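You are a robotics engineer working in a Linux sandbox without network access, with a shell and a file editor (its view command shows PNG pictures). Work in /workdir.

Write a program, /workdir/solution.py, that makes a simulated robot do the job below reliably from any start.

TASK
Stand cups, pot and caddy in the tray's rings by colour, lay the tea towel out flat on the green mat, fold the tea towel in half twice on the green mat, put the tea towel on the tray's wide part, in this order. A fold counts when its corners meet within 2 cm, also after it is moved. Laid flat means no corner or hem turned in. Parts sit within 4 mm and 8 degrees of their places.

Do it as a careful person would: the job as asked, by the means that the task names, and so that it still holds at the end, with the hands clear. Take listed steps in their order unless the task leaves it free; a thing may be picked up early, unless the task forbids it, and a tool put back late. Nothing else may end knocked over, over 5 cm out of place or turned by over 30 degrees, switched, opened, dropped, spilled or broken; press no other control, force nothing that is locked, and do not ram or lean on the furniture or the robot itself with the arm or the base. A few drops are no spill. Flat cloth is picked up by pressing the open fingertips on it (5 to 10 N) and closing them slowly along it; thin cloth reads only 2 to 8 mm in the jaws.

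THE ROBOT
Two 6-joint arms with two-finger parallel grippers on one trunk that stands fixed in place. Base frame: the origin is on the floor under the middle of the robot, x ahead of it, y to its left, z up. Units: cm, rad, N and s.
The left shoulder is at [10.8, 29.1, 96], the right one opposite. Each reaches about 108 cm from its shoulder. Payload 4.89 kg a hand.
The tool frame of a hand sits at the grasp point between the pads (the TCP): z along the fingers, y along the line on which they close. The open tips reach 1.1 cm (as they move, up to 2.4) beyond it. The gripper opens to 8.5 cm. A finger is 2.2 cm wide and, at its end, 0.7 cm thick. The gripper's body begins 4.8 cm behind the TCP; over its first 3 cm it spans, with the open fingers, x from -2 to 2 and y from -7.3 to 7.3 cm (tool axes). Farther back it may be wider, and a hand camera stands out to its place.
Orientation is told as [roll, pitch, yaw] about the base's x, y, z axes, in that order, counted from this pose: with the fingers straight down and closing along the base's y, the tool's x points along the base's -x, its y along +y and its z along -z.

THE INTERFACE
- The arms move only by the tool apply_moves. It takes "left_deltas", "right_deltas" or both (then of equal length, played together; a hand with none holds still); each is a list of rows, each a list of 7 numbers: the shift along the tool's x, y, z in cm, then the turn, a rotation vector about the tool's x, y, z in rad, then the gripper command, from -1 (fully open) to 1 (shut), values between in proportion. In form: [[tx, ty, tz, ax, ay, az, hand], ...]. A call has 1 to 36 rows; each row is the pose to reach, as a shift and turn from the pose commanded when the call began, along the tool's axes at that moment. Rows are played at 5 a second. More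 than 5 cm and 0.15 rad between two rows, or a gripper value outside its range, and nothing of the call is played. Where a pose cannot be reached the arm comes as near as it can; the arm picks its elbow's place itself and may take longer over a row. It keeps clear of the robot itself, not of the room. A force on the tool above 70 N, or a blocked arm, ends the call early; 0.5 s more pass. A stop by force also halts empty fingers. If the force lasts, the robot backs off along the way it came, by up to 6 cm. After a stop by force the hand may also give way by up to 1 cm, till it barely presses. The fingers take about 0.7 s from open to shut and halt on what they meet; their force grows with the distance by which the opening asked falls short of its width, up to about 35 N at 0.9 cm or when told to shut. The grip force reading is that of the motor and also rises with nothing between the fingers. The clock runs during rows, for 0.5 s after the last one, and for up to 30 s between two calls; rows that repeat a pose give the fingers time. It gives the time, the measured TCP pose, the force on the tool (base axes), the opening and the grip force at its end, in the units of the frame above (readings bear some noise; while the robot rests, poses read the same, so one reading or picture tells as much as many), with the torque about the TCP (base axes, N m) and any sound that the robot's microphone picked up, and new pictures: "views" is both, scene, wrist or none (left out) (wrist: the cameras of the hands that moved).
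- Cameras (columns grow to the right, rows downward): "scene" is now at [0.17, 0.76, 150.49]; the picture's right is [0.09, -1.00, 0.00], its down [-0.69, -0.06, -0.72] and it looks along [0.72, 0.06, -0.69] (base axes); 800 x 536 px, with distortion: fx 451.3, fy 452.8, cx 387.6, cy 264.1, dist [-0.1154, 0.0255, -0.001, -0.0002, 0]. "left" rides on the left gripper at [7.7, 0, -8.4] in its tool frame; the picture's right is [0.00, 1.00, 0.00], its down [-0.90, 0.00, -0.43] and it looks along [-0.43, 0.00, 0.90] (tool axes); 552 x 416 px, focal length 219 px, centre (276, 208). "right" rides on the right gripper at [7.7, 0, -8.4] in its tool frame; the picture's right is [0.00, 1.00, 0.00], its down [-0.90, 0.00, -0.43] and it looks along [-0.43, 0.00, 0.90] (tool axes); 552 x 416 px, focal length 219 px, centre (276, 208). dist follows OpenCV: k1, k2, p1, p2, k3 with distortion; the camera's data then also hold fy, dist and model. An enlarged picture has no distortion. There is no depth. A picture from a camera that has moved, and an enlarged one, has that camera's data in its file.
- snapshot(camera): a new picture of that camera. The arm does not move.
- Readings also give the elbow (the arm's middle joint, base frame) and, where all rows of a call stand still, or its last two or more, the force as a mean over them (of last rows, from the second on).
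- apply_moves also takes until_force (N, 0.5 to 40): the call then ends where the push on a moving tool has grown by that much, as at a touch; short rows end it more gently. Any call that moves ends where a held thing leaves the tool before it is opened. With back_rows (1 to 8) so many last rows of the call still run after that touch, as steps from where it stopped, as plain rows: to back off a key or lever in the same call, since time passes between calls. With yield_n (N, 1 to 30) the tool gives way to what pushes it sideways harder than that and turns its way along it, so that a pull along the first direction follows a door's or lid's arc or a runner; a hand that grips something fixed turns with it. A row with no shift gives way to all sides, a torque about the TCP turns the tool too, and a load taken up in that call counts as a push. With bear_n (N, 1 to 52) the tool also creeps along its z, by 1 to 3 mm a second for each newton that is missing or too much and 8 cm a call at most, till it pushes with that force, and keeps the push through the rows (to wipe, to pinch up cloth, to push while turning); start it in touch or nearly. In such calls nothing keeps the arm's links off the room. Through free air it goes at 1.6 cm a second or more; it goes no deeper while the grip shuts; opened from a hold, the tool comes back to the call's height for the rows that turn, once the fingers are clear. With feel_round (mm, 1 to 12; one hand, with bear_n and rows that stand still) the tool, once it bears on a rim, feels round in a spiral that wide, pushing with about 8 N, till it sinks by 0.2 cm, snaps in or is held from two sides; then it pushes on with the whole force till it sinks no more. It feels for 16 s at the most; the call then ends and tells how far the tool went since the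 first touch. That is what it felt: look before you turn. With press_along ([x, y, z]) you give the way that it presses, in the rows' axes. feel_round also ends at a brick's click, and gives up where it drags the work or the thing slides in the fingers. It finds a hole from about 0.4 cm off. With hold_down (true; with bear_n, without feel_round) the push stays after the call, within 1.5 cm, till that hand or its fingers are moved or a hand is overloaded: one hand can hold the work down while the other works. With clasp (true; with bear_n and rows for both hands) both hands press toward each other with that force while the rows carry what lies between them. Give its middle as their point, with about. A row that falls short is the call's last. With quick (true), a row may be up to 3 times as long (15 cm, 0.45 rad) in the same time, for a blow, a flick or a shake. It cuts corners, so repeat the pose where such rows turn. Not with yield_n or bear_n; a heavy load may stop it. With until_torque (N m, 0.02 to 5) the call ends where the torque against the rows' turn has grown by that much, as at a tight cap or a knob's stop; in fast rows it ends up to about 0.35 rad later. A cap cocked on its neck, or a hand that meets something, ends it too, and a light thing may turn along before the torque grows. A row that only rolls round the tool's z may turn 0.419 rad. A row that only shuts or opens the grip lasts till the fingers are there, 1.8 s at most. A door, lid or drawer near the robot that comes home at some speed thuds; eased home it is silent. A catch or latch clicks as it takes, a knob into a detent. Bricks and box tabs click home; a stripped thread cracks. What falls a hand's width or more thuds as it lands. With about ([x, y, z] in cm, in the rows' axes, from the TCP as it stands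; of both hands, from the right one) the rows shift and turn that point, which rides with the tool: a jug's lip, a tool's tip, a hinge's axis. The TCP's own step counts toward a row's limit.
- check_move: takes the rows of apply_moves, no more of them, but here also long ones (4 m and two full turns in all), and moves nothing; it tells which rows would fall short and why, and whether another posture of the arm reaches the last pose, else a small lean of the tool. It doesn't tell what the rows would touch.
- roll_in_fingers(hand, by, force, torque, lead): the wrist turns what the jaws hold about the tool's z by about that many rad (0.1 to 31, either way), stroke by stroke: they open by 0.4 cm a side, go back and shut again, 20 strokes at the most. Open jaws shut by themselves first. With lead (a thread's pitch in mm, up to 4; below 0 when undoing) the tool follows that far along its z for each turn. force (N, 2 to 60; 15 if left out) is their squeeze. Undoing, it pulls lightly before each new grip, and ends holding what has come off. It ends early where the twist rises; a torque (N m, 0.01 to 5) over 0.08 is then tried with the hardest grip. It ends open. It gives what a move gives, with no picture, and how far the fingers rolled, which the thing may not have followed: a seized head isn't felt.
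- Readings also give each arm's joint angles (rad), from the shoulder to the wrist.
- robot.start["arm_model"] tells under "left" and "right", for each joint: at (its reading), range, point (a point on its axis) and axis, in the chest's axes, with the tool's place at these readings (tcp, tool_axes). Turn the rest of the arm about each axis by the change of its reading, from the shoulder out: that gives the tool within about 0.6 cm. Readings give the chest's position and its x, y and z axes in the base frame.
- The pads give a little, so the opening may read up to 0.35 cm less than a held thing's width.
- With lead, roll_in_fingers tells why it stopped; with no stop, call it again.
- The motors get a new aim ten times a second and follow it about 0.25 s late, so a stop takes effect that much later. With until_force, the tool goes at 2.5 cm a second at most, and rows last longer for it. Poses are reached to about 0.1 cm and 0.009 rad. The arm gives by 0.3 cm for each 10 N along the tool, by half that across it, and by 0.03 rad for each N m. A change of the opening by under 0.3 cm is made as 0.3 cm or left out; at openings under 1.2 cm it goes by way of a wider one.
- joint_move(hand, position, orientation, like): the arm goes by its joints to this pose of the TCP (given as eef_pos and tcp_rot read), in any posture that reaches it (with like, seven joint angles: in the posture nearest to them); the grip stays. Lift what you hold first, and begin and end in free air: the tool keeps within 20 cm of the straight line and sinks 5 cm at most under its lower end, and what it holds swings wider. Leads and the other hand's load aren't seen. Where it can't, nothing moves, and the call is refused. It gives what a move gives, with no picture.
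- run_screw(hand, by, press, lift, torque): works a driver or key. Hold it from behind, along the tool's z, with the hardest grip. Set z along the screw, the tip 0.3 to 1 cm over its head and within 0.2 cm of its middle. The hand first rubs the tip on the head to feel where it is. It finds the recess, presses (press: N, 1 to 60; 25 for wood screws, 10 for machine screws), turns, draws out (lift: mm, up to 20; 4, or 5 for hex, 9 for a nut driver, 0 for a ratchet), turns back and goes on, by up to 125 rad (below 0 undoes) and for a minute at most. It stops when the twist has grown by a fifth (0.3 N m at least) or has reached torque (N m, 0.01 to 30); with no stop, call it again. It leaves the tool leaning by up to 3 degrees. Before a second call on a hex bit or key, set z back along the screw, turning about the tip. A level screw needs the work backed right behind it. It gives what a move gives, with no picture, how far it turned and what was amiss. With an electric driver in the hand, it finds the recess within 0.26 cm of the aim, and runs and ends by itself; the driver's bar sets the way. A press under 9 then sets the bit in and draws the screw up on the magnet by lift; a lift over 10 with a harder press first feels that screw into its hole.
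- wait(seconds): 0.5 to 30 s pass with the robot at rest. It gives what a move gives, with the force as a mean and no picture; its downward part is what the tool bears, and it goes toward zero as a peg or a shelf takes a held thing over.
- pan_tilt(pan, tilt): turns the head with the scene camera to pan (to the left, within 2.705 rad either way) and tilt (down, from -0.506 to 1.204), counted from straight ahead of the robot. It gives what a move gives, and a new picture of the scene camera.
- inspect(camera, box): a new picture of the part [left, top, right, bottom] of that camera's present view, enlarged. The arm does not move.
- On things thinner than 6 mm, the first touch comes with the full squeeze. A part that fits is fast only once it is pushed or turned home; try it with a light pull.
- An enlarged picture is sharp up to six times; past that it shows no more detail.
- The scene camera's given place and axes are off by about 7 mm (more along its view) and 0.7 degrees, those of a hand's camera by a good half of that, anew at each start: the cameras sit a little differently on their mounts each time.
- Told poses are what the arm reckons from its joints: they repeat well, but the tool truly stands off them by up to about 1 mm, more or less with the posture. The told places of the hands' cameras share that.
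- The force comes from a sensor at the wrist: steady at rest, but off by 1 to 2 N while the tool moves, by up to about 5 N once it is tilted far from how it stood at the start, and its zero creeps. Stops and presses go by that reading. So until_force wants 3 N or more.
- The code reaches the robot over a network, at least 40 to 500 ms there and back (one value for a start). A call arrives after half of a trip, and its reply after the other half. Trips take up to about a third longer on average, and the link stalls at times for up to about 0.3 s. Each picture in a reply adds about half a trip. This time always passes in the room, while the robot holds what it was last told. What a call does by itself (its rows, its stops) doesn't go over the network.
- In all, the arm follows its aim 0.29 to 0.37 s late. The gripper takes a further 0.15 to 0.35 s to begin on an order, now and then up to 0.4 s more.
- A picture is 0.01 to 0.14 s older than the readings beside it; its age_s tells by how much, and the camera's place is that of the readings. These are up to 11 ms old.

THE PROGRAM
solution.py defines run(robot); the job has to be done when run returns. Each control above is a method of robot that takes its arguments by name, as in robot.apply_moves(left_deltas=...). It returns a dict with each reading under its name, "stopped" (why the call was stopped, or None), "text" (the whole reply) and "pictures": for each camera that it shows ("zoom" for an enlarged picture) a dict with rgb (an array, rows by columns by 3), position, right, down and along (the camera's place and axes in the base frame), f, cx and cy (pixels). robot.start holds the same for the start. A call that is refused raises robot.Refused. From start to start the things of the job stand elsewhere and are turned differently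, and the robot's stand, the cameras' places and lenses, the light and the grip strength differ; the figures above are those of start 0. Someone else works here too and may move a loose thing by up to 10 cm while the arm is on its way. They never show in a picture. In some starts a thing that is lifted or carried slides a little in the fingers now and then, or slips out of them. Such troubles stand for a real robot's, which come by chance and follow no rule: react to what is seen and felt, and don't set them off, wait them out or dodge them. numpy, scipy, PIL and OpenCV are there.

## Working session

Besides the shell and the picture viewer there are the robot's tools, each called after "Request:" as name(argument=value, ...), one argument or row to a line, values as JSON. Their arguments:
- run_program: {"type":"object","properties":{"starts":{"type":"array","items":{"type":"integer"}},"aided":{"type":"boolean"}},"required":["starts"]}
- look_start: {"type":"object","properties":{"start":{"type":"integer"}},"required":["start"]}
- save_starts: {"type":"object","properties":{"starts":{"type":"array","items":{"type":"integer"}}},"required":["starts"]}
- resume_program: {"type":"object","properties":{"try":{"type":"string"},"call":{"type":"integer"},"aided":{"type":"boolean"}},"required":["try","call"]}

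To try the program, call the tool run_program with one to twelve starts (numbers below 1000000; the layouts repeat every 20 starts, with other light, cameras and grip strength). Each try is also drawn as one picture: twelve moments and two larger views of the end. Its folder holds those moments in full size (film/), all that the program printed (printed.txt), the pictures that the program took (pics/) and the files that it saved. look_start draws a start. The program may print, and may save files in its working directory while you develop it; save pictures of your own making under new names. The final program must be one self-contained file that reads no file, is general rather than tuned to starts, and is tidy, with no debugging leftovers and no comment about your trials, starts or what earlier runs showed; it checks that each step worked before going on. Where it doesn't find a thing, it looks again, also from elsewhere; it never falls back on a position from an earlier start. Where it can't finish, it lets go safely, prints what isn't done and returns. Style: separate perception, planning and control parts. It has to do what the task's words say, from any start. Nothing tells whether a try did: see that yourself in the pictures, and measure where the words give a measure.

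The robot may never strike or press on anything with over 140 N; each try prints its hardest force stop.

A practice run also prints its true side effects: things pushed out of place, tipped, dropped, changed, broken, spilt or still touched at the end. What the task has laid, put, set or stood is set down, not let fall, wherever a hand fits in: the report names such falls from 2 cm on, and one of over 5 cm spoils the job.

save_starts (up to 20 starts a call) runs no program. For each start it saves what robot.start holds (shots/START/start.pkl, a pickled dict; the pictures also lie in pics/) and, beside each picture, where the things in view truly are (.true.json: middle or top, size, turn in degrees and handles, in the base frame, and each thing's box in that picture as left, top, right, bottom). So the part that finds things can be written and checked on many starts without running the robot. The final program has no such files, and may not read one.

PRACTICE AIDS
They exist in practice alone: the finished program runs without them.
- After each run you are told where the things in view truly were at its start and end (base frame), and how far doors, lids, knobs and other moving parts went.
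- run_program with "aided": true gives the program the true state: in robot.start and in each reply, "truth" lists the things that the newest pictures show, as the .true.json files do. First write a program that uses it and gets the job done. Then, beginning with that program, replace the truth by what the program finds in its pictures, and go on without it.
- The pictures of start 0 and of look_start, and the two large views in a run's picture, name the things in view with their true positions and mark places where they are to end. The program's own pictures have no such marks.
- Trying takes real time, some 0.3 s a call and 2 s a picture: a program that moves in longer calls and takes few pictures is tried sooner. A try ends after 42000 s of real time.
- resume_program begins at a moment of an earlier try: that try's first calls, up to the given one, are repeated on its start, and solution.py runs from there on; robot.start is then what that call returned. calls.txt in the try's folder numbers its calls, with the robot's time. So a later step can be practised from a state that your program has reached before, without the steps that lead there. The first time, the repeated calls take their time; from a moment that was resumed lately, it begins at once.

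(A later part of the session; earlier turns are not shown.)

```bash
cd /workdir; cat src/40_reach.py src/44_pinches.py src/46_tracks.py
```

```text
# ======================================================================================
# Planning: what the arms reach, and the hand's shape
# ======================================================================================

HANDS = ("left", "right")
CAMERA_PLACE = np.array([7.7, 0.0, -8.4])
CAMERA_AXES = np.array([[0.0, 1.0, 0.0], [-0.903, 0.0, -0.43], [-0.43, 0.0, 0.903]])
CAMERA_AIM = np.array([-0.243, 0.0, 0.97])
FINGER_HALF_WIDTH, FINGER_THICKNESS = 1.1, 0.75


class Trouble(Exception):
    """A step cannot go on as it was planned."""


class Arm:
    """Which poses one arm can take, from the robot's description of its joints."""

    def __init__(self, start, hand):
        model = start["arm_model"][hand]
        points, axes = np.array(model["point"], float), np.array(model["axis"], float)
        tcp, fingers = np.array(model["tcp"], float), np.array(model["tool_axes"][2], float)
        links = np.diff(points[[1, 3, 4]], axis=0)
        self.base = points[0] + start["chest position"]
        self.span = np.linalg.norm(np.cross(links, axes[1]), axis=1).sum()
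        self.wrist_length = abs((points[6] - points[5]) @ axes[5])
        self.hand_length = (tcp - points[5]) @ fingers
        self.side_offset = (tcp - self.hand_length * fingers - points[0]) @ axes[1]
        self.roll_limit = model["range"][6][1] - 0.15
        self.turns_yaw = np.array([axes[0, 2], 0, 0, 0, 0, 0, axes[6, 2]])

    def rough_yaw(self, joint_angles):
        """The hand's yaw with its whole turns, which the orientation alone doesn't tell."""
        return float(self.turns_yaw @ joint_angles)

    def outward(self, place):
        return unit(place[:2] - self.base[:2])

    def reaches(self, pose, spare=1.2):
        fingers = pose.axes[:, 2]
        wrist = pose.position - self.hand_length * fingers - self.base
        azimuth = angle_of(wrist) - math.asin(self.side_offset / max(math.hypot(*wrist[:2]), 20))
        hinge = at_height(left_of(heading(azimuth)), 0.0)
        forearm_end = wrist - self.wrist_length * unit(np.cross(fingers, hinge))
        stretch = np.linalg.norm(np.cross(forearm_end, hinge))
        return stretch < self.span - spare and abs(pose.yaw - azimuth) < self.roll_limit

    def placing(self, tool_point, place, yaw, lean=(0.0, 0.0)):
        """The pose that puts a tool point at a place, leaned outward as far as that takes."""
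        for extra in np.arange(0.0, 1.2, 0.04):
            pose = Pose.placing(tool_point, place, yaw, lean + extra * self.outward(place))
            if self.reaches(pose):
                return pose
        raise Trouble(f"{np.round(place)} is out of reach")

    def eased(self, pose):
        """The pose itself or, if it is a little too far, leaned outward about the fingertips."""
        if self.reaches(pose, 0.7):
            return pose
        return self.placing(SHUT_TIP, pose.place_of(SHUT_TIP), pose.yaw, pose.lean)

    def viewpoint(self, target, standoff, yaw=0.0, tilt=0.0):
        """A pose from which the hand's camera has the target in view, clear of the fingers."""
        return self.placing(CAMERA_PLACE + standoff * CAMERA_AIM, target, yaw, tilt * heading(yaw))


def tip_reach(opening):
    """How far the fingertips stand out beyond the TCP."""
    return math.sqrt(5.7 ** 2 - (opening / 2 - 0.5) ** 2) - 3.3


SHUT_TIP = tip_reach(0.0) * UP


def hand_shape(opening):
    """The hand as balls in tool axes: their centres and radii."""
    tip, inner = tip_reach(opening), opening / 2
    balls = [(x, side * (inner + y), tip - back, 0.0) for side in (-1, 1)
             for x in (-FINGER_HALF_WIDTH, 0.0, FINGER_HALF_WIDTH)
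             for y in (0.0, FINGER_THICKNESS) for back in (0.0, 1.2, 2.4, 3.6)]
    balls += [(x, side * (inner + y), tip - back, 0.7) for side in (-1, 1) for x in (-0.7, 0.7)
              for y, back in ((1.0, 4.4), (1.8, 5.4), (2.4, 6.8))]
    balls += [(0.0, y, -6.8, 2.0) for y in np.linspace(-inner - 1, inner + 1, 5)]
    balls += [(0.0, 0.0, z, 4.2) for z in (-11.0, -15.0, -19.0)] + [(0.0, 0.0, -24.0, 6.0)]
    balls += [(CAMERA_PLACE[0], y, CAMERA_PLACE[2] - 1.0, 2.8) for y in (-1.0, 1.0)]
    balls = np.array(balls)
    return balls[:, :3], balls[:, 3]


def path_rows(paths, pace):
    """Poses for each row along the hands' paths, evenly spaced and gentle at both ends."""
    rows = {hand: [] for hand in paths}
    legs = len(next(iter(paths.values()))) - 1
    for leg in range(legs):
        ends = {hand: path[leg:leg + 2] for hand, path in paths.items()}
        count = math.ceil(max(max(distance(a.position, b.position) / pace, a.turn_to(b) / 0.14)
                              for a, b in ends.values()) + 1e-6)
        marks = list(np.arange(1.0, count + 1))
        if count > 1:
            marks = [0.4] * (leg == 0) + marks[:-1] + [count - 0.4] * (leg == legs - 1) + marks[-1:]
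        for hand, (a, b) in ends.items():
            rows[hand] += [a.toward(b, mark / count) for mark in marks]
    return rows


# ======================================================================================
# Planning: where to pinch the towel
# ======================================================================================

AHEAD, LEFTWARD = np.array([1.0, 0.0]), np.array([0.0, 1.0])
SIDE = {"left": 1, "right": -1}
TRAIL = {hand: unit([0.35, side]) for hand, side in SIDE.items()}  # from a hand to the tail it lays
PINCH_OPENINGS = {1: 3.5, 2: 6.75, 4: 6.75}  # by layers: only a high ridge takes the lower ones along


@dataclass
class Pinch:
    """Open fingertips set down at a spot; the ridge that they raise has the hand's yaw."""
    arm: Arm
    spot: np.ndarray
    ridge: np.ndarray
    opening: float
    pose: Pose

    def at(self, xy, z, turned=0.0, lean=(0.0, 0.0)):
        """The pose that has the shut fingertips at another place."""
        return self.arm.placing(SHUT_TIP, at_height(xy, z), self.pose.yaw + turned, np.array(lean))


def turn_between(first, second):
    return wrap(angle_of(second) - angle_of(first))


def plan_pinch(arm, spot, ridge, z, opening, later_ridge=None):
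    """The handiest way to set both fingertips down astride a ridge, or None; and its cost.

    The hand leans only about its closing line. With a later ridge, it may face either way,
    and has room to be turned to that.
    """
    half_turns = (0,) if later_ridge is None else (0, -1, 1, -2, 2)
    turned = 0.0 if later_ridge is None else turn_between(ridge, later_ridge)
    best = (None, math.inf)
    for half_turn, lean in itertools.product(half_turns, np.arange(-0.7, 0.71, 0.05)):
        yaw = angle_of(ridge) + half_turn * math.pi
        cost = 2 * lean ** 2 + 0.3 * (half_turn % 2) + 0.03 * abs(yaw)
        if cost < best[1] and abs(yaw + turned) < arm.roll_limit - 0.7:
            tips = at_height(spot, z + FINGER_HALF_WIDTH * abs(math.sin(lean)))
            pose = Pose.placing(tip_reach(opening) * UP, tips, yaw, lean * heading(yaw))
            if arm.reaches(pose) and arm.reaches(pose.shifted(4.0 * UP)):
                best = (Pinch(arm, spot, ridge, opening, pose), cost)
    return best


def spot_near(towel, tip, ridge, opening, spare):
    """The place next to a tip at which both fingertips come down well within the cloth."""
    spots = tip.place + square_of_shifts(7.0, 0.2)[:, :2]
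    spots = np.vstack([spots[towel.top.lookup(towel.depth, spots) > 0], tip.place])
    pads = np.array([a * FINGER_HALF_WIDTH * ridge + b * opening / 2 * left_of(ridge)
                     for a in (-1, 1) for b in (-1, 1)])
    depths = towel.top.lookup(towel.depth, spots[:, None] + pads).min(axis=1)
    return spots[np.argmin(np.linalg.norm(spots - tip.place, axis=1)
                           + 4.0 * spare * np.maximum(spare - depths, 0))]


class Misses:
    """Where the towel was tried in vain; there the next pinch goes further in, and wider."""

    def __init__(self):
        self.places = []

    def count(self, place):
        return sum(distance(place, other) < 6.0 for other in self.places)


def plan_tip_pinch(arm, towel, tip, ridge, z, misses, later_ridge):
    """A pinch at a tip, and its cost. If the arm can't reach it otherwise, it is set askew."""
    count = min(misses.count(tip.place), 3)
    opening = PINCH_OPENINGS[1] + 0.7 * count
    for skew in (0.0, 0.3, -0.3, 0.6, -0.6):
        skewed = heading(angle_of(ridge) + skew)
        spot = spot_near(towel, tip, skewed, opening, 0.75 + 0.4 * count)
        pinch, cost = plan_pinch(arm, spot, skewed, z, opening, later_ridge)
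        if pinch:
            return pinch, cost + abs(skew)
    return None, math.inf


def plan_spread(arms, towel, z, misses, shunned_way):
    """Pinches at the two tips that are likeliest to be the ends of a long hem, or None; and the
    way in which to lay the towel out, which is such that the hem leads and doesn't fold back."""
    best = (0.0, None, None)
    for pair in itertools.permutations(towel.tips(), 2):
        span, line = distance(pair[0].place, pair[1].place), unit(pair[0].place - pair[1].place)
        may_be_hem = span < TOWEL_LENGTH + 2
        if span < TOWEL_WIDTH + 1 or line[1] < 0.3 or (towel.is_open and not may_be_hem):
            continue
        corners = [tip for hand, tip in zip(HANDS, pair) if -SIDE[hand] * tip.along @ line > 0.92]
        as_hem = (may_be_hem * (1 + 2 * sum(tip.likeness for tip in corners))
                  * towel.striped_share(pair[0].place, pair[1].place) ** 2)
        merit = (math.prod((0.4 + tip.likeness) * 0.6 ** misses.count(tip.place) for tip in pair)
                 * (0.5 + as_hem) * min(span / TOWEL_LENGTH, 1.05) ** 4)
        pinches = {}
        for hand, tip in zip(HANDS, pair):
            pinches[hand], cost = plan_tip_pinch(arms[hand], towel, tip, -SIDE[hand] * line, z,
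                                                 misses, -SIDE[hand] * LEFTWARD)
            merit *= math.exp(-0.5 * cost)
        body_is_near = sum(tip.likeness * tip.across @ left_of(line) for tip in corners) > 0.5
        way = AHEAD if body_is_near else -AHEAD
        merit *= 0.3 if way @ shunned_way > 0.5 else 1.0
        if merit > best[0]:
            best = (merit, pinches, way)
    return best[1:]


def plan_lift(arms, towel, z, misses):
    """A hand and its pinch at the tip that is likeliest to be a corner, or None."""
    best = (0.0, None)
    for tip, hand in itertools.product(towel.tips(), HANDS):
        pinch, cost = plan_tip_pinch(arms[hand], towel, tip, unit(tip.along + tip.across), z,
                                     misses, TRAIL[hand])
        merit = ((0.3 + tip.likeness) * distance(tip.place, towel.outline.mean(axis=0))
                 * 0.5 ** misses.count(tip.place) * math.exp(-cost))
        if merit > best[0]:
            best = (merit, (hand, pinch))
    return best[1]


def plan_fetch(arm, spots, obstacles, misses):
    """A pinch on a heap that is known by its stripes: at its left end, else where there is room."""
    heap = Rectangle.around(spots)
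    end, outward = stripes_end(spots, heap.along * np.sign(heap.along[1]))
    places = [end - inset * outward for inset in (2.6, 4.0)]
    places += sorted(spots[::max(len(spots) // 40, 1)], key=lambda spot: distance(spot, end))
    for spot in places[min(misses.count(end), 1):]:
        opening = PINCH_OPENINGS[1] + 1.2 * min(misses.count(spot), 3)
        z = obstacles.tray.ground_at(spot)
        pinch, _ = plan_pinch(arm, spot, -outward, z, opening, TRAIL["left"])
        if pinch and misses.count(spot) < 4 and obstacles.leave_room_for(pinch):
            return pinch
    return None


def plan_stroke(arm, spot, shift, z):
    """First and last pose of a hand that presses on the towel at a spot and shifts it."""
    ends = at_height([spot, spot + shift], 0.0)
    farther = max(ends, key=lambda end: distance(end[:2], arm.base[:2]))
    pinch, _ = plan_pinch(arm, farther[:2], AHEAD, z, PINCH_OPENINGS[1])
    if pinch is None:
        raise Trouble("the towel's far side is out of reach")
    return [pinch.pose.shifted(end - farther) for end in ends]


def plan_slide(arms, towel, way, goal_x, least, z):
    """Strokes that slide the towel's leading corners the given way, to goal_x but at least so far."""
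    inside = towel.top.grid[towel.depth > 2.7]
    spots = {hand: inside[np.argmax(inside @ (way + SIDE[hand] * LEFTWARD))] for hand in HANDS}
    if spots["left"][1] - spots["right"][1] < 20:
        raise Trouble("the towel offers no two corners to slide it by")
    wanted = np.array([(goal_x - spot[0]) * way[0] - 2.7 for spot in spots.values()])
    shifts = np.clip(wanted.mean(), least, 12.0) + np.clip(wanted - wanted.mean(), -2.0, 2.0)
    return {hand: plan_stroke(arms[hand], spots[hand], shift * way, z)
            for hand, shift in zip(HANDS, shifts)}


def plan_squaring(arms, outline, z):
    """Strokes that draw the ends of a skewed towel's shorter diagonal apart."""
    ends = outline.diagonals[0]
    way = unit(ends[0] - ends[1])
    return {hand: plan_stroke(arms[hand], end - SIDE[hand] * 5.0 * way,
                              SIDE[hand] * (outline.skew / 4 + 0.3) * way, z)
            for hand, end in zip(HANDS, ends)}


def plan_crease(arms, ends, z, layers):
    """Pinches near the ends of a crease that is to be; the first end is the left hand's."""
    way, pinches = unit(ends[0] - ends[1]), {}
    for hand, end in zip(HANDS, ends):
        ridge = -SIDE[hand] * way if abs(way[1]) > 0.7 else way * np.sign(way[0])
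        spot = end - SIDE[hand] * (1.6 + 0.2 * layers) * way
        pinches[hand], _ = plan_pinch(arms[hand], spot, ridge, z, PINCH_OPENINGS[layers])
    if not all(pinches.values()):
        raise Trouble("the towel's middle line is out of reach")
    return pinches


def second_crease(towel):
    """The ends of the line on which a half-folded towel is to be creased, the left one first;
    and how far the lower layer lies beyond the upper one at the open end."""
    half = towel.quadrangle
    across = unit(half.point(1, 0) - half.point(-1, 0))
    first, second = (towel.middle_line_near(half.point(0, aside), across) for aside in (0.55, -0.75))
    way = unit(first - second)
    ends = [first + (half.point(0, aside) - first) @ way * way for aside in (1, -1)]
    return ends, 2 * (half.point(0, -1) - ends[1]) @ across


# ======================================================================================
# Planning: the paths that lay, fold and drag the towel
# ======================================================================================

@dataclass
class Hold:
    """Two pinches that are carried as one. A bearing is that from the right one to the left."""
    pinches: dict

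    def __post_init__(self):
        left, right = (self.pinches[hand].spot for hand in HANDS)
        self.middle, self.bearing = (left + right) / 2, angle_of(left - right)
        self.span = distance(left, right)

    def paths(self, stations):
        """Each hand's poses at stations of middle, z, bearing and, if given, lean."""
        return {hand: [pinch.at(middle + SIDE[hand] * self.span / 2 * heading(bearing), z,
                                wrap(bearing - self.bearing), *lean)
                       for middle, z, bearing, *lean in stations]
                for hand, pinch in self.pinches.items()}

    def lifting(self, middle, bearing, table_z, height):
        """Stations that lift the cloth clear and then bring it over another place."""
        return [(self.middle + gone * (middle - self.middle), table_z + risen * height,
                 self.bearing + gone * wrap(bearing - self.bearing))
                for gone, risen in ((0.0, 0.3), (0.1, 0.8), (0.5, 1.0), (1.0, 1.0))]


def laying_track(hang, travel, last_height, glide=9.0):
    """(Distance gone, height) of a hand that lays hanging cloth out behind itself.

    The tail starts well clear and glides onto the table at a shallow angle, so that it isn't
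    turned under. At the end the cloth is dragged a little, which smooths it.
    """
    return [(0.0, hang + 2.8), (glide, hang - 0.3 * glide + 1.1),
            (min(0.85 * hang + 0.67 * glide, travel - 4.0), 0.2 * hang + 1.0),
            (travel - 2.0, last_height + 1.0), (travel, last_height)]


def rounded(corners):
    """A smooth path along a polygon."""
    points = np.array(corners, float)
    for _ in range(3):
        cuts = np.minimum(0.25, 6.0 / np.linalg.norm(np.diff(points, axis=0), axis=1))[:, None]
        steps = np.diff(points, axis=0) * cuts
        inner = np.stack([points[:-1] + steps, points[1:] - steps], axis=1).reshape(-1, 2)
        points = np.vstack([points[:1], inner[1:-1], points[-1:]])
    return points


def trailing_headings(path, first, length=4.0):
    """The headings along a path of something that is towed and starts with the first."""
    headings = [first]
    for step in np.diff(path, axis=0):
        askew = wrap(angle_of(step) - headings[-1])
        headings.append(headings[-1] + askew * (1 - math.exp(-np.linalg.norm(step) / length)))
    return headings


def way_into(tray):
    """The direction in which to enter the wide part, over one of its short sides."""
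    along = tray.wide_part.along
    return along * np.sign(along @ (AHEAD + LEFTWARD))


def towing_track(tray, start, first_heading, lead):
    """(Place, z, heading) of a hand that tows the folded towel low over the table and the rim.

    It ends as far beyond the wide part's middle as the hand leads the towel's middle. Hanging
    freely, the layers would shift against each other.
    """
    way, middle = way_into(tray), tray.wide_part.centre
    run_up = middle - (Tray.HALF + 11.0) * way
    swing = 2.0 * unit(run_up - start) @ left_of(way) * left_of(way)  # the tail cuts the corner
    corners = rounded([start, run_up + swing, middle + lead * way])
    gone = np.r_[0, np.cumsum(np.linalg.norm(np.diff(corners, axis=0), axis=1))]
    stations = np.linspace(0, gone[-1], int(gone[-1] / 2.2) + 2)
    path = np.stack([np.interp(stations, gone, axis) for axis in corners.T], axis=1)
    past_rim = stations - (gone[-1] - lead - Tray.HALF)
    heights = np.interp(past_rim, (-14.0, -5.0, 3.0, Tray.HALF + lead), (3.0, 6.3, 6.3, 1.7))
    return list(zip(path, tray.table_z + heights, trailing_headings(path, first_heading)))
```

```bash
cd /workdir; cat src/60_rig.py src/62_cloth.py src/70_table.py src/90_run.py
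```

```text
# ======================================================================================
# Control: arms, grippers and cameras
# ======================================================================================

BRISK, STEADY, GENTLE = 4.8, 3.0, 1.0
PARKED = {"left": Pose([48.0, 62.0, 104.0]), "right": Pose([50.0, -50.0, 104.0])}


class Rig:
    """The robot, commanded in poses of the base frame. Paces are in cm a row."""

    def __init__(self, robot):
        self.robot, self.reply = robot, robot.start
        self.arms = {hand: Arm(robot.start, hand) for hand in HANDS}
        self.asked = {hand: min(FULLY_OPEN, self.opening(hand)) for hand in HANDS}
        self.lenses = dict(robot.start["pictures"])
        self.mounts = {camera: np.zeros(6) for camera in self.lenses}
        self.whites = {camera: white_of(picture["rgb"]) for camera, picture in self.lenses.items()}

    def call(self, control, **arguments):
        try:
            return getattr(self.robot, control)(**arguments)
        except self.robot.Refused as refusal:
            raise Trouble(f"{control} was refused ({refusal})") from None

    def pose(self, hand):
        return Pose.from_readings(self.reply[hand + "_eef_pos"], self.reply[hand + "_tcp_rot"],
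                                  self.arms[hand].rough_yaw(self.reply[hand + "_joint angles"]))

    def opening(self, hand):
        return self.reply[hand + "_width"]

    def force(self, hand):
        return np.array(self.reply[hand + "_ft_force"], float)

    def tip(self, hand):
        return self.pose(hand).place_of(tip_reach(self.opening(hand)) * UP)

    @staticmethod
    def row(base, pose, opening):
        return [*map(float, (pose.position - base.position) @ base.axes),
                *map(float, Rotation.from_matrix(base.axes.T @ pose.axes).as_rotvec()),
                float(1 - 2 * opening / FULLY_OPEN)]

    def play(self, rows, **options):
        """Plays rows of poses, in as many calls as it takes; tells whether they all ran."""
        while any(rows.values()):
            bases = {hand: self.pose(hand) for hand in rows}
            count = min(len(list(itertools.takewhile(lambda pose: bases[hand].turn_to(pose) < 2.4,
                                                     rows[hand][:36]))) for hand in rows)
            deltas = {hand + "_deltas": [self.row(bases[hand], pose, self.asked[hand])
                                         for pose in poses[:count]] for hand, poses in rows.items()}
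            self.reply = self.call("apply_moves", **deltas, **options)
            if self.reply["stopped"]:
                return False
            for hand, poses in rows.items():
                if distance(self.pose(hand).position, poses[count - 1].position) > 1.5:
                    raise Trouble(f"the {hand} arm fell short of a pose")
            rows = {hand: poses[count:] for hand, poses in rows.items()}
        return True

    def move(self, paths, pace=BRISK):
        """Moves one hand or both together along lists of poses."""
        paths = {hand: [self.pose(hand), *map(self.arms[hand].eased, path)]
                 for hand, path in paths.items()}
        if paths and not self.play(path_rows(paths, pace)):
            raise Trouble(self.reply["stopped"])

    def go(self, hand, *poses, pace=BRISK):
        self.move({hand: poses}, pace)

    def go_until_touch(self, hand, *poses, pace, force=4.0):
        """Moves along poses; tells whether the hand met something on the way."""
        return not self.play(path_rows({hand: [self.pose(hand), *poses]}, pace), until_force=force)

    def feel_for_hole(self, hand):
        """Presses what the hand holds down and feels round until it sinks."""
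        pose = self.pose(hand)
        self.play({hand: [pose] * 2}, bear_n=8.0, feel_round=5.0,
                  press_along=[*map(float, -UP @ pose.axes)])

    def preset(self, hands, opening):
        """Asks for an opening that the jaws take during the next move."""
        self.asked.update({hand: opening for hand in hands})

    def grip(self, hands, opening):
        """Sets the opening of the hands' jaws and waits for them."""
        self.preset(hands, opening)
        self.play({hand: [self.pose(hand)] for hand in hands})

    def sweep_jaws(self, hands, opening, press, lead):
        """Takes the jaws to an opening slowly and with their tips pressing down.

        With a lead other than zero, only the finger on that side moves over the ground.
        """
        for _ in range(3):
            count = round(max(abs(self.opening(hand) - opening) for hand in hands) / 0.45) + 1
            deltas = {}
            for hand in hands:
                base, first = self.pose(hand), min(self.opening(hand), FULLY_OPEN)
                steps = [first] * (5 if opening else 2) + [*np.linspace(first, opening, count), opening]
                deltas[hand + "_deltas"] = [
                    self.row(base, base.shifted(at_height(lead, 0.0) * (max(step, 0.9) - first) / 2),
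                             step * (step > 1.25)) for step in steps]
            self.reply = self.call("apply_moves", **deltas, bear_n=press)
            if not self.reply["stopped"]:
                break
        self.preset(hands, opening)

    def rise(self, hands, z, pace=STEADY):
        """Lifts the hands that are lower than z straight up to that height."""
        poses = {hand: self.pose(hand) for hand in hands}
        self.move({hand: [pose.raised_to(z)] for hand, pose in poses.items()
                   if pose.position[2] < z - 1}, pace)

    def park(self, hands):
        self.move({hand: [PARKED[hand]] for hand in hands})

    def turn_head(self, pan, tilt):
        self.reply = self.call("pan_tilt", pan=pan, tilt=tilt)
        self.lenses["scene"] = self.reply["pictures"]["scene"]

    def picture(self, camera, framing=None):
        """A new picture; enlarged round the points of framing, if they are given."""
        if framing is None:
            return self.call("snapshot", camera=camera)["pictures"][camera]
        lens = self.lenses[camera]
        if camera in HANDS:
            pose = self.pose(camera)
            axes = zip(("right", "down", "along"), CAMERA_AXES @ pose.axes.T)
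            lens = dict(lens, position=pose.place_of(CAMERA_PLACE), **dict(axes))
        pixels = View(lens, self.mounts[camera]).project(framing)[0]
        size = np.array(lens["rgb"].shape[1::-1])
        half = size / 2 * np.clip((np.ptp(pixels, axis=0) / size).max(), 0.17, 0.98)
        middle = np.clip((pixels.min(axis=0) + pixels.max(axis=0)) / 2, half, size - half)
        box = [int(round(value)) for value in (*(middle - half), *(middle + half))]
        return self.call("inspect", camera=camera, box=box)["pictures"]["zoom"]

    def look(self, camera, framing=None):
        return View(self.picture(camera, framing), self.mounts[camera], self.whites[camera],
                    self.opening(camera) if camera in HANDS else None)


# ======================================================================================
# Control: pinching, stretching, sliding and letting go of cloth
# ======================================================================================

PINCH_PRESS, SLIDE_PRESS, SPREAD_PRESS = 8.0, 5.0, 4.0


def set_fingertips_down(rig, poses, clear_z):
    """Brings the hands by way of a clear height to just above the poses."""
    rig.rise(poses, clear_z, BRISK)
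    rig.move({hand: [pose.raised_to(clear_z), pose.shifted(3.5 * UP)]
              for hand, pose in poses.items()})
    rig.move({hand: [pose.shifted(0.4 * UP)] for hand, pose in poses.items()}, GENTLE)


def take_cloth(rig, pinches, clear_z, lead=(0.0, 0.0)):
    """Presses the open fingertips on the cloth, shuts them and checks that they hold it."""
    for hand, pinch in pinches.items():
        rig.preset([hand], pinch.opening)
    set_fingertips_down(rig, {hand: pinch.pose for hand, pinch in pinches.items()}, clear_z)
    rig.sweep_jaws(pinches, 0.0, PINCH_PRESS, lead)
    if not all(holds_cloth(rig, hand) for hand in pinches):
        raise Trouble("the fingers did not catch the towel")


def smooth_out(rig, hands, opening, clear_z, lead=(0.0, 0.0)):
    """Opens the jaws while their tips press on the cloth, which undoes the pinch's ridge."""
    rig.sweep_jaws(hands, opening, SPREAD_PRESS, lead)
    rig.rise(hands, clear_z)


def holds_cloth(rig, hand):
    return rig.asked[hand] == 0.0 and 0.06 < rig.opening(hand) < 1.8


def carry_cloth(rig, paths, pace):
    rig.move(paths, pace)
    if not all(holds_cloth(rig, hand) for hand in paths):
        raise Trouble("the towel slipped out of the fingers")


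def pull_taut(rig):
    """Moves the hands apart along y until the cloth between them is taut; returns its span."""
    def span():
        return rig.tip("left")[1] - rig.tip("right")[1]

    shift = at_height(LEFTWARD * max(math.hypot(TOWEL_LENGTH, TOWEL_WIDTH) - span(), 0.0) / 2, 0.0)
    paths = {hand: [rig.pose(hand), rig.pose(hand).shifted(SIDE[hand] * shift)] for hand in HANDS}
    rig.play(path_rows(paths, 0.3), until_force=3.0)
    if not all(holds_cloth(rig, hand) for hand in HANDS):
        raise Trouble("the towel slipped out of the fingers")
    return span()


def slide_cloth(rig, slides, clear_z, pace=GENTLE):
    """Presses the open fingertips on the cloth at the first poses and slides it to the last."""
    rig.preset(slides, PINCH_OPENINGS[1])
    set_fingertips_down(rig, {hand: first for hand, (first, _) in slides.items()}, clear_z)
    rows = path_rows({hand: [first.shifted(0.4 * UP), last.shifted(0.4 * UP)]
                      for hand, (first, last) in slides.items()}, pace)
    rig.play({hand: [rig.pose(hand)] * 3 + poses for hand, poses in rows.items()}, bear_n=SLIDE_PRESS)
    rig.rise(slides, clear_z)


def release_cloth(rig, hands, clear_z):
    """Opens the jaws and draws the fingers back along themselves, then up."""
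    rig.grip(hands, 2.8)
    rig.move({hand: [pose.shifted(-5.0 * pose.axes[:, 2])]
              for hand in hands for pose in [rig.pose(hand)]}, 2.0)
    rig.rise(hands, clear_z, BRISK)


# ======================================================================================
# The job: getting to know the table
# ======================================================================================

@dataclass
class Table:
    z: float
    mat: Rectangle

    @property
    def clear_z(self):
        """The height at which a hand passes over everything on the table."""
        return self.z + 13.0

    @property
    def near_x(self):
        return self.mat.centre[0] - self.mat.width / 2

    @property
    def left_y(self):
        return self.mat.centre[1] + self.mat.length / 2

    @property
    def tray_side(self):
        """The corners of the region that holds the tray, the things and the heaped towel."""
        return self.mat.centre + (-32.0, 0.0), self.mat.centre + (32.0, 75.0)


def locate_mat(rig, variant):
    """The table with its rough height, and the head's view of it."""
    place = ((60.0, -15.0), (68.0, -35.0), (62.0, 0.0))[variant % 3]
    rig.move({"left": [PARKED["left"]], "right": [Pose(at_height(place, 108.0))]})
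    from_hand = rig.look("right")
    rig.park(HANDS)
    if variant:
        rig.turn_head(0.15 * (-1) ** variant, 0.8)
    from_head = rig.look("scene")
    z = guess_table_height(from_head, from_hand)
    mat = z and find_mat(from_head, z)
    if not mat:
        raise Trouble("the green mat was not found")
    return Table(z, mat), from_head


def touch_table(rig, table):
    """The table's exact height, felt with the fingertips on the mat."""
    def tip_at(z):
        return Pose.placing(tip_reach(3.0) * UP, at_height(table.mat.point(-0.3, 0.4), z), 0.0, (0, 0))

    rig.preset(["right"], 3.0)
    rig.go("right", tip_at(max(table.z + 15, rig.tip("right")[2] - 15)))
    if not rig.go_until_touch("right", tip_at(table.z - 10), pace=0.45):
        raise Trouble("the table was not felt under the mat")
    z = rig.tip("right")[2]
    rig.rise(["right"], z + 15)
    return z


def calibrate_cameras(rig, table, variant):
    """Finds each camera's colour cast and true mounting; returns the mat's exact outline."""
    targets = {"right": table.mat.point(-0.4, 0.45), "left": table.mat.point(0.75, 0.4)}
    pictures = {hand: [] for hand in targets}
    rig.preset(HANDS, FULLY_OPEN)
    for standoff, yaw, tilt in ((36, 1.1, -0.15), (30, 0.4, 0.4), (44, 0.0, 0.0), (38, -1.1, -0.1)):
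        rig.move({hand: [rig.arms[hand].viewpoint(at_height(target, table.z), standoff + 2 * variant,
                                                  yaw, tilt)] for hand, target in targets.items()})
        for hand in targets:
            pictures[hand].append(rig.picture(hand))
    rig.park(HANDS)
    pictures["scene"] = [rig.picture("scene", at_height(table.mat.corners(3.0), table.z))]
    mat = table.mat
    for camera, shots in pictures.items():
        opening = FULLY_OPEN if camera in HANDS else None
        white = table_white([View(shot, opening=opening) for shot in shots], mat, table.z)
        mount, mat, misfit = calibrate_mount(shots, white, opening, mat, table.z)
        if misfit > 1.0:
            raise Trouble(f"the {camera} camera does not show the mat's edges clearly")
        rig.whites[camera], rig.mounts[camera] = white, mount
    return mat


def measure_table(rig):
    """Finds the table and the mat and calibrates the cameras; from other places if need be."""
    for variant in range(4):
        try:
            table, view = locate_mat(rig, variant)
            table.z = touch_table(rig, table)
            table.mat = find_mat(view, table.z) or table.mat
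            table.mat = calibrate_cameras(rig, table, variant)
            return table
        except Trouble as trouble:
            print(f"Looking again: {trouble}.")
            rig.rise(HANDS, PARKED["right"].position[2])
    raise Trouble("the table and the mat could not be measured")


# ======================================================================================
# The job as a whole
# ======================================================================================

def withdraw(rig):
    """Opens the jaws where they are and takes the hands up and away."""
    for hand in HANDS:
        try:
            if rig.asked[hand] < rig.opening(hand) - 0.07:
                rig.grip([hand], min(rig.opening(hand) + 2.0, FULLY_OPEN))
            rig.rise([hand], PARKED[hand].position[2] - 10.0)
            rig.park([hand])
        except Trouble as trouble:
            print(f"The {hand} hand could not be taken away: {trouble}.")


def run(robot):
    rig = Rig(robot)
    to_do = ["stand cups, pot and caddy in their rings",
             "spread the towel, fold it twice and put it on the tray",
             "make sure that cups, pot and caddy still stand in their rings"]
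    try:
        table = measure_table(rig)
        tea_set = seat_tea_set(rig, table)
        del to_do[0]
        fold_onto_tray(rig, table, tea_set)
        del to_do[0]
        seat_tea_set(rig, table, tea_set)
        print("Done.")
    except Trouble as trouble:
        print(f"Stopped: {trouble}. Not done: {'; '.join(to_do)}.")
    withdraw(rig)
```

```bash
cd /workdir; cat src/74_towel.py src/76_folds.py
```

```text
# ======================================================================================
# The job: laying the towel out flat
# ======================================================================================

def flat_middle(table):
    """Where the spread towel's middle is meant to be: on the mat's near part, in easy reach."""
    return np.array([table.near_x + 4.0 + TOWEL_WIDTH / 2, table.mat.centre[1]])


def look_at_mat(rig, table):
    """The towel as the right hand's camera sees it from above the mat."""
    middle = flat_middle(table) + 1.5 * AHEAD
    rig.move({"left": [Pose([table.near_x + 5.0, table.left_y + 22.0, table.z + 24.0], -0.6)],
              "right": [rig.arms["right"].viewpoint(at_height(middle, table.z), 52.0)]})
    frame = Rectangle(middle + 2.0 * AHEAD, LEFTWARD, table.mat.length + 4, 48.0)
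    view = rig.look("right", at_height(frame.corners(), table.z))
    return TowelView(view, table.mat, table.z, is_green)


def draw_out(rig, table, hand, pinch):
    """Lifts the pinched towel till it hangs freely and draws it out across the mat."""
    other = HANDS[1 - HANDS.index(hand)]
    hang = math.hypot(TOWEL_LENGTH, TOWEL_WIDTH) - 3.0
    travel = hang + (7.0 if hand == "left" else 0.0)  # the table is free only on the tray's side
    last = np.array([table.near_x + 7.0, table.mat.centre[1] - SIDE[hand] * 20.5])
    turned = turn_between(pinch.ridge, TRAIL[hand])
    rig.rise([other], table.z + 20, BRISK)
    rig.go(other, PARKED[other])
    carry_cloth(rig, {hand: [
        pinch.at(pinch.spot, table.z + 12), pinch.at(pinch.spot, table.z + hang + 1, turned / 2),
        *(pinch.at(last + (travel - gone) * TRAIL[hand], table.z + height, turned)
          for gone, height in laying_track(hang - 1.0, travel, 1.6))]}, 4.0)
    release_cloth(rig, [hand], table.clear_z)


def fetch_towel(rig, table, tea_set, misses):
    """Brings the towel from the tray's side of the table onto the mat."""
    rig.park(HANDS)
    spots = stripe_spots(rig.look("scene"), *table.tray_side, table.z + 2.0)
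    middle = spots.mean(axis=0) if len(spots) > 3 else np.mean(table.tray_side, axis=0)
    for standoff in (46.0, 30.0):
        rig.go("left", rig.arms["left"].viewpoint(at_height(middle, table.z), standoff, 0.0, -0.2))
        spots = stripe_spots(rig.look("left"), middle - 30, middle + 30, table.z + 1.0, 0.25)
        if len(spots) < 40:
            raise Trouble("the towel was not found")
        middle = spots[spots[:, 1] > np.median(spots[:, 1])].mean(axis=0)
    pinch = plan_fetch(rig.arms["left"], spots, tea_set.obstacles_for(None), misses)
    if pinch is None:
        raise Trouble("the fingers cannot get at the towel")
    misses.places.append(pinch.spot)
    take_cloth(rig, {"left": pinch}, table.clear_z)
    draw_out(rig, table, "left", pinch)


def spread_out(rig, table, pinches, way):
    """Lifts the towel with both hands, pulls it taut and lays it out.

    Returns the way it went, or None if it turned out to be held by its diagonal. Then it is laid
    toward the robot, with its tips drawn in so that they stay on the mat.
    """
    take_cloth(rig, pinches, table.clear_z)
    hold, hang, travel, middle = Hold(pinches), TOWEL_WIDTH - 3.4, 38.0, flat_middle(table)
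    hold.span -= 1.5
    carry_cloth(rig, hold.paths(hold.lifting(middle, math.pi / 2, table.z, hang + 2.8)), 4.0)
    hold.span = pull_taut(rig) - 0.5
    by_diagonal = hold.span > TOWEL_LENGTH
    way = -AHEAD if by_diagonal else way
    stations = [(middle + (gone - travel + 16.0) * way, table.z + height, math.pi / 2)
                for gone, height in laying_track(hang, travel, 2.0, 16.0)]
    carry_cloth(rig, hold.paths(stations[:1]), STEADY)
    carry_cloth(rig, hold.paths(stations[1:]), STEADY)
    if by_diagonal:
        hold.span = TOWEL_LENGTH - 1.0
        carry_cloth(rig, hold.paths(stations[-1:]), GENTLE)
    release_cloth(rig, HANDS, table.clear_z)
    return None if by_diagonal else way


def slide_into_place(rig, table, towel, way, least):
    """Slides the towel over the mat, which also rolls out a trailing hem that is turned under."""
    goal = flat_middle(table) + TOWEL_WIDTH / 2 * way
    slide_cloth(rig, plan_slide(rig.arms, towel, way, goal[0], least, table.z), table.clear_z)


def flat_outline(towel, table, leeway):
    """The towel's outline if it lies open and handy on the mat, with nothing turned in."""
    if towel.area < 0.95 * TOWEL_AREA:
        return None
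    outline = towel.quadrangle
    lacking = max(TOWEL_WIDTH - outline.depths.min(), TOWEL_LENGTH - outline.breadths.min(),
                  outline.misfit(towel.outline))
    handy = (unit(outline.point(0, 1) - outline.point(0, -1))[1] > 0.94
             and outline.point(0, 0)[0] < flat_middle(table)[0] + 6.0)
    return outline if lacking < leeway and handy else None


def open_further(rig, table, towel, misses, ways):
    """Takes the towel on the mat by two tips if two are far enough apart, else by one.

    Returns the way in which both hands laid it out by a hem, if they did. `ways` lists that for
    the lifts so far; what has been tried several times over makes way for something else.
    """
    repeated = [way for way in ways[-2:] if way is not None]
    pinches, way = plan_spread(rig.arms, towel, table.z, misses, sum(repeated, np.zeros(2)) / 3)
    if pinches and (towel.is_open or len(ways) % 6 != 5):
        misses.places += [pinch.spot for pinch in pinches.values()]
        return spread_out(rig, table, pinches, way)
    lift = plan_lift(rig.arms, towel, table.z, misses)
    if lift is None:
        raise Trouble("no tip of the towel is within reach")
    hand, pinch = lift
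    misses.places.append(pinch.spot)
    take_cloth(rig, {hand: pinch}, table.clear_z)
    draw_out(rig, table, hand, pinch)
    return None


def free_hands(rig, table):
    """After a mishap: lets go of the towel, laying it down first if a hand has it in the air."""
    aloft = [hand for hand in HANDS if holds_cloth(rig, hand) and rig.tip(hand)[2] > table.z + 4][:1]
    release_cloth(rig, [hand for hand in HANDS if hand not in aloft and (
        holds_cloth(rig, hand) or rig.tip(hand)[2] < table.z + 6)], table.clear_z)
    for hand in aloft:
        pinch = Pinch(rig.arms[hand], rig.tip(hand)[:2], TRAIL[hand], 0.0, rig.pose(hand))
        try:
            draw_out(rig, table, hand, pinch)
        except Trouble:
            release_cloth(rig, [hand], table.clear_z)


def lay_flat(rig, table, tea_set):
    """Works on the towel until a fresh look shows it flat and square; returns its outline."""
    misses, ways, slides, pulls = Misses(), [], [], 0
    for _ in range(50):
        try:
            towel = look_at_mat(rig, table)
            outline = flat_outline(towel, table, 0.9 if len(ways) < 8 else 1.3)
            if outline and (outline.skew < 0.6 or pulls == 4):
                return outline
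            if outline:
                pulls += 1
                slide_cloth(rig, plan_squaring(rig.arms, outline, table.z), table.clear_z, 0.25)
            elif towel.area < 120:
                fetch_towel(rig, table, tea_set, misses)
            elif slides and towel.area > (0.7 if len(slides) == 3 else 0.87) * TOWEL_AREA:
                slide_into_place(rig, table, towel, slides.pop(0), 6.5)
            else:
                slides, pulls = [], 0
                ways.append(open_further(rig, table, towel, misses, ways))
                slides = [] if ways[-1] is None else [-ways[-1], ways[-1], -ways[-1]]
            misses = Misses()
        except Trouble as trouble:
            print(f"Looking again: {trouble}.")
            free_hands(rig, table)
    raise Trouble("the towel could not be laid flat")


# ======================================================================================
# The job: folding the towel and putting it on the tray
# ======================================================================================

FOLD_Y, LEANS = -8.0, [0.6, 0.6]


def check_folded(towel, length, width, leeway):
    """Makes sure that a folded towel's outline is that of layers which lie on each other."""
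    if towel.area < 0.7 * length * width:
        raise Trouble("the towel does not lie as it was folded")
    outline = towel.quadrangle
    shorter, longer = sorted((outline.depths, outline.breadths), key=sum)
    if max(*(longer - length), *(shorter - width), outline.misfit(towel.outline)) > leeway:
        raise Trouble("the folded towel's corners do not meet")


def fold_at(rig, table, pinches, last, way, bearing, hang, lean):
    """Lifts the towel by its pinched crease so that the halves hang together, and lays them out.

    The hands lean with the cloth: round a sharp bend at the fingers, the halves would shift.
    """
    hold, travel = Hold(pinches), hang + 10.5
    hold.span -= 0.2
    first = last - travel * way
    carry_cloth(rig, hold.paths(hold.lifting(first, bearing, table.z, hang + 2.8)), STEADY)
    carry_cloth(rig, hold.paths([
        (first + gone * way, table.z + height, bearing, -lean * min(gone / hang, 1.0) * way)
        for gone, height in laying_track(hang, travel, 1.0 + lean)[1:]]), 2.5)
    release_cloth(rig, HANDS, table.clear_z)


def fold_first(rig, table, flat):
    """Halves the towel's length; the crease ends on the left. Returns a new look at it."""
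    pinches = plan_crease(rig.arms, (flat.point(-1, 0), flat.point(1, 0)), table.z, 1)
    take_cloth(rig, pinches, table.clear_z)
    last = np.array([flat_middle(table)[0] - 1.5, min(FOLD_Y, table.left_y - 6.0)])  # both hands reach
    fold_at(rig, table, pinches, last, LEFTWARD, math.pi, TOWEL_LENGTH / 2 - 0.7, LEANS[0])
    towel = look_at_mat(rig, table)
    check_folded(towel, TOWEL_WIDTH, TOWEL_LENGTH / 2, 1.6)
    return towel


def pinch_both_layers(rig, table, towel):
    """Pinches the half-folded towel on its middle line, till the jaws read two folded layers."""
    for share in (0.25, 0.0, 0.5):
        (closed_end, open_end), offset = second_crease(towel)
        pinches = plan_crease(rig.arms, (closed_end, open_end + share * offset * AHEAD), table.z, 2)
        take_cloth(rig, pinches, table.clear_z)
        if all(0.3 < rig.opening(hand) < 0.8 for hand in HANDS):
            return pinches
        smooth_out(rig, HANDS, PINCH_OPENINGS[2], table.clear_z)
        towel = look_at_mat(rig, table)
        check_folded(towel, TOWEL_WIDTH, TOWEL_LENGTH / 2, 1.6)
    raise Trouble("the fingers do not get both layers of the towel")


def fold_second(rig, table, towel):
    """Halves the towel's width; the crease ends on the near side. Returns a new look at it."""
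    pinches = pinch_both_layers(rig, table, towel)
    last = np.array([table.near_x + 5.5, Hold(pinches).middle[1]])
    fold_at(rig, table, pinches, last, -AHEAD, math.pi / 2, TOWEL_WIDTH / 2 - 2.2, LEANS[1])
    towel = look_at_mat(rig, table)
    check_folded(towel, TOWEL_LENGTH / 2, TOWEL_WIDTH / 2, 2.2)
    return towel


def sight_tray(rig, table, tea_set):
    """Looks with the head whether the tray still stands where it did, and notes it if not."""
    view = rig.look("scene", at_height(tea_set.tray.footprint.corners(8.0), table.z))
    if refine_tray([view], tea_set.tray, tea_set.things)[1] < 0.35:
        tea_set.tray = find_tray([view], *table.tray_side, table.z) or tea_set.tray


def tow_onto_tray(rig, table, tea_set, packet):
    """Tows the folded towel by its closed end into the wide part and smooths the pinch out."""
    def tow(part):
        spare = opening / 2 * way_into(tea_set.tray)  # room for the move that opens the pinch
        carry_cloth(rig, {"left": [
            pinch.at(place + spare, z, bearing - angle_of(way)).shifted(-at_height(spare, 0.0))
            for place, z, bearing in towing_track(tea_set.tray, start, angle_of(way), lead)[part]]}, 2.5)

    way, opening = unit(packet.point(0, 1) - packet.point(0, -1)), PINCH_OPENINGS[4]
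    lead = packet.breadths.mean() / 2 - 2.0 - opening
    start = packet.point(0, 0) + lead * way
    pinch, _ = plan_pinch(rig.arms["left"], start + opening / 2 * way, -left_of(way), table.z + 0.3,
                          opening)
    if pinch is None:
        raise Trouble("the folded towel is out of reach")
    rig.park(["right"])
    sight_tray(rig, table, tea_set)
    take_cloth(rig, {"left": pinch}, table.clear_z, way)
    tow(slice(None, -10))
    sight_tray(rig, table, tea_set)
    tow(slice(-10, None))
    smooth_out(rig, ["left"], opening, table.clear_z, way_into(tea_set.tray))


def look_at_wide_part(rig, tray):
    place = tray.wide_part
    rig.go("left", rig.arms["left"].viewpoint(at_height(place.centre, tray.floor_z), 32.0))
    return TowelView(rig.look("left", at_height(place.corners(2.0), tray.floor_z)), place,
                     tray.floor_z, is_wood)


def fold_onto_tray(rig, table, tea_set):
    """Spreads, folds and moves the towel; begins anew if a fold or the move goes wrong."""
    for _ in range(4):
        flat = lay_flat(rig, table, tea_set)
        try:
            packet = fold_second(rig, table, fold_first(rig, table, flat))
            tow_onto_tray(rig, table, tea_set, packet.quadrangle)
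            check_folded(look_at_wide_part(rig, tea_set.tray), TOWEL_LENGTH / 2, TOWEL_WIDTH / 2, 3.0)
            return
        except Trouble as trouble:
            print(f"Beginning anew with the towel: {trouble}.")
            free_hands(rig, table)
    raise Trouble("the towel could not be folded and put on the tray")
```

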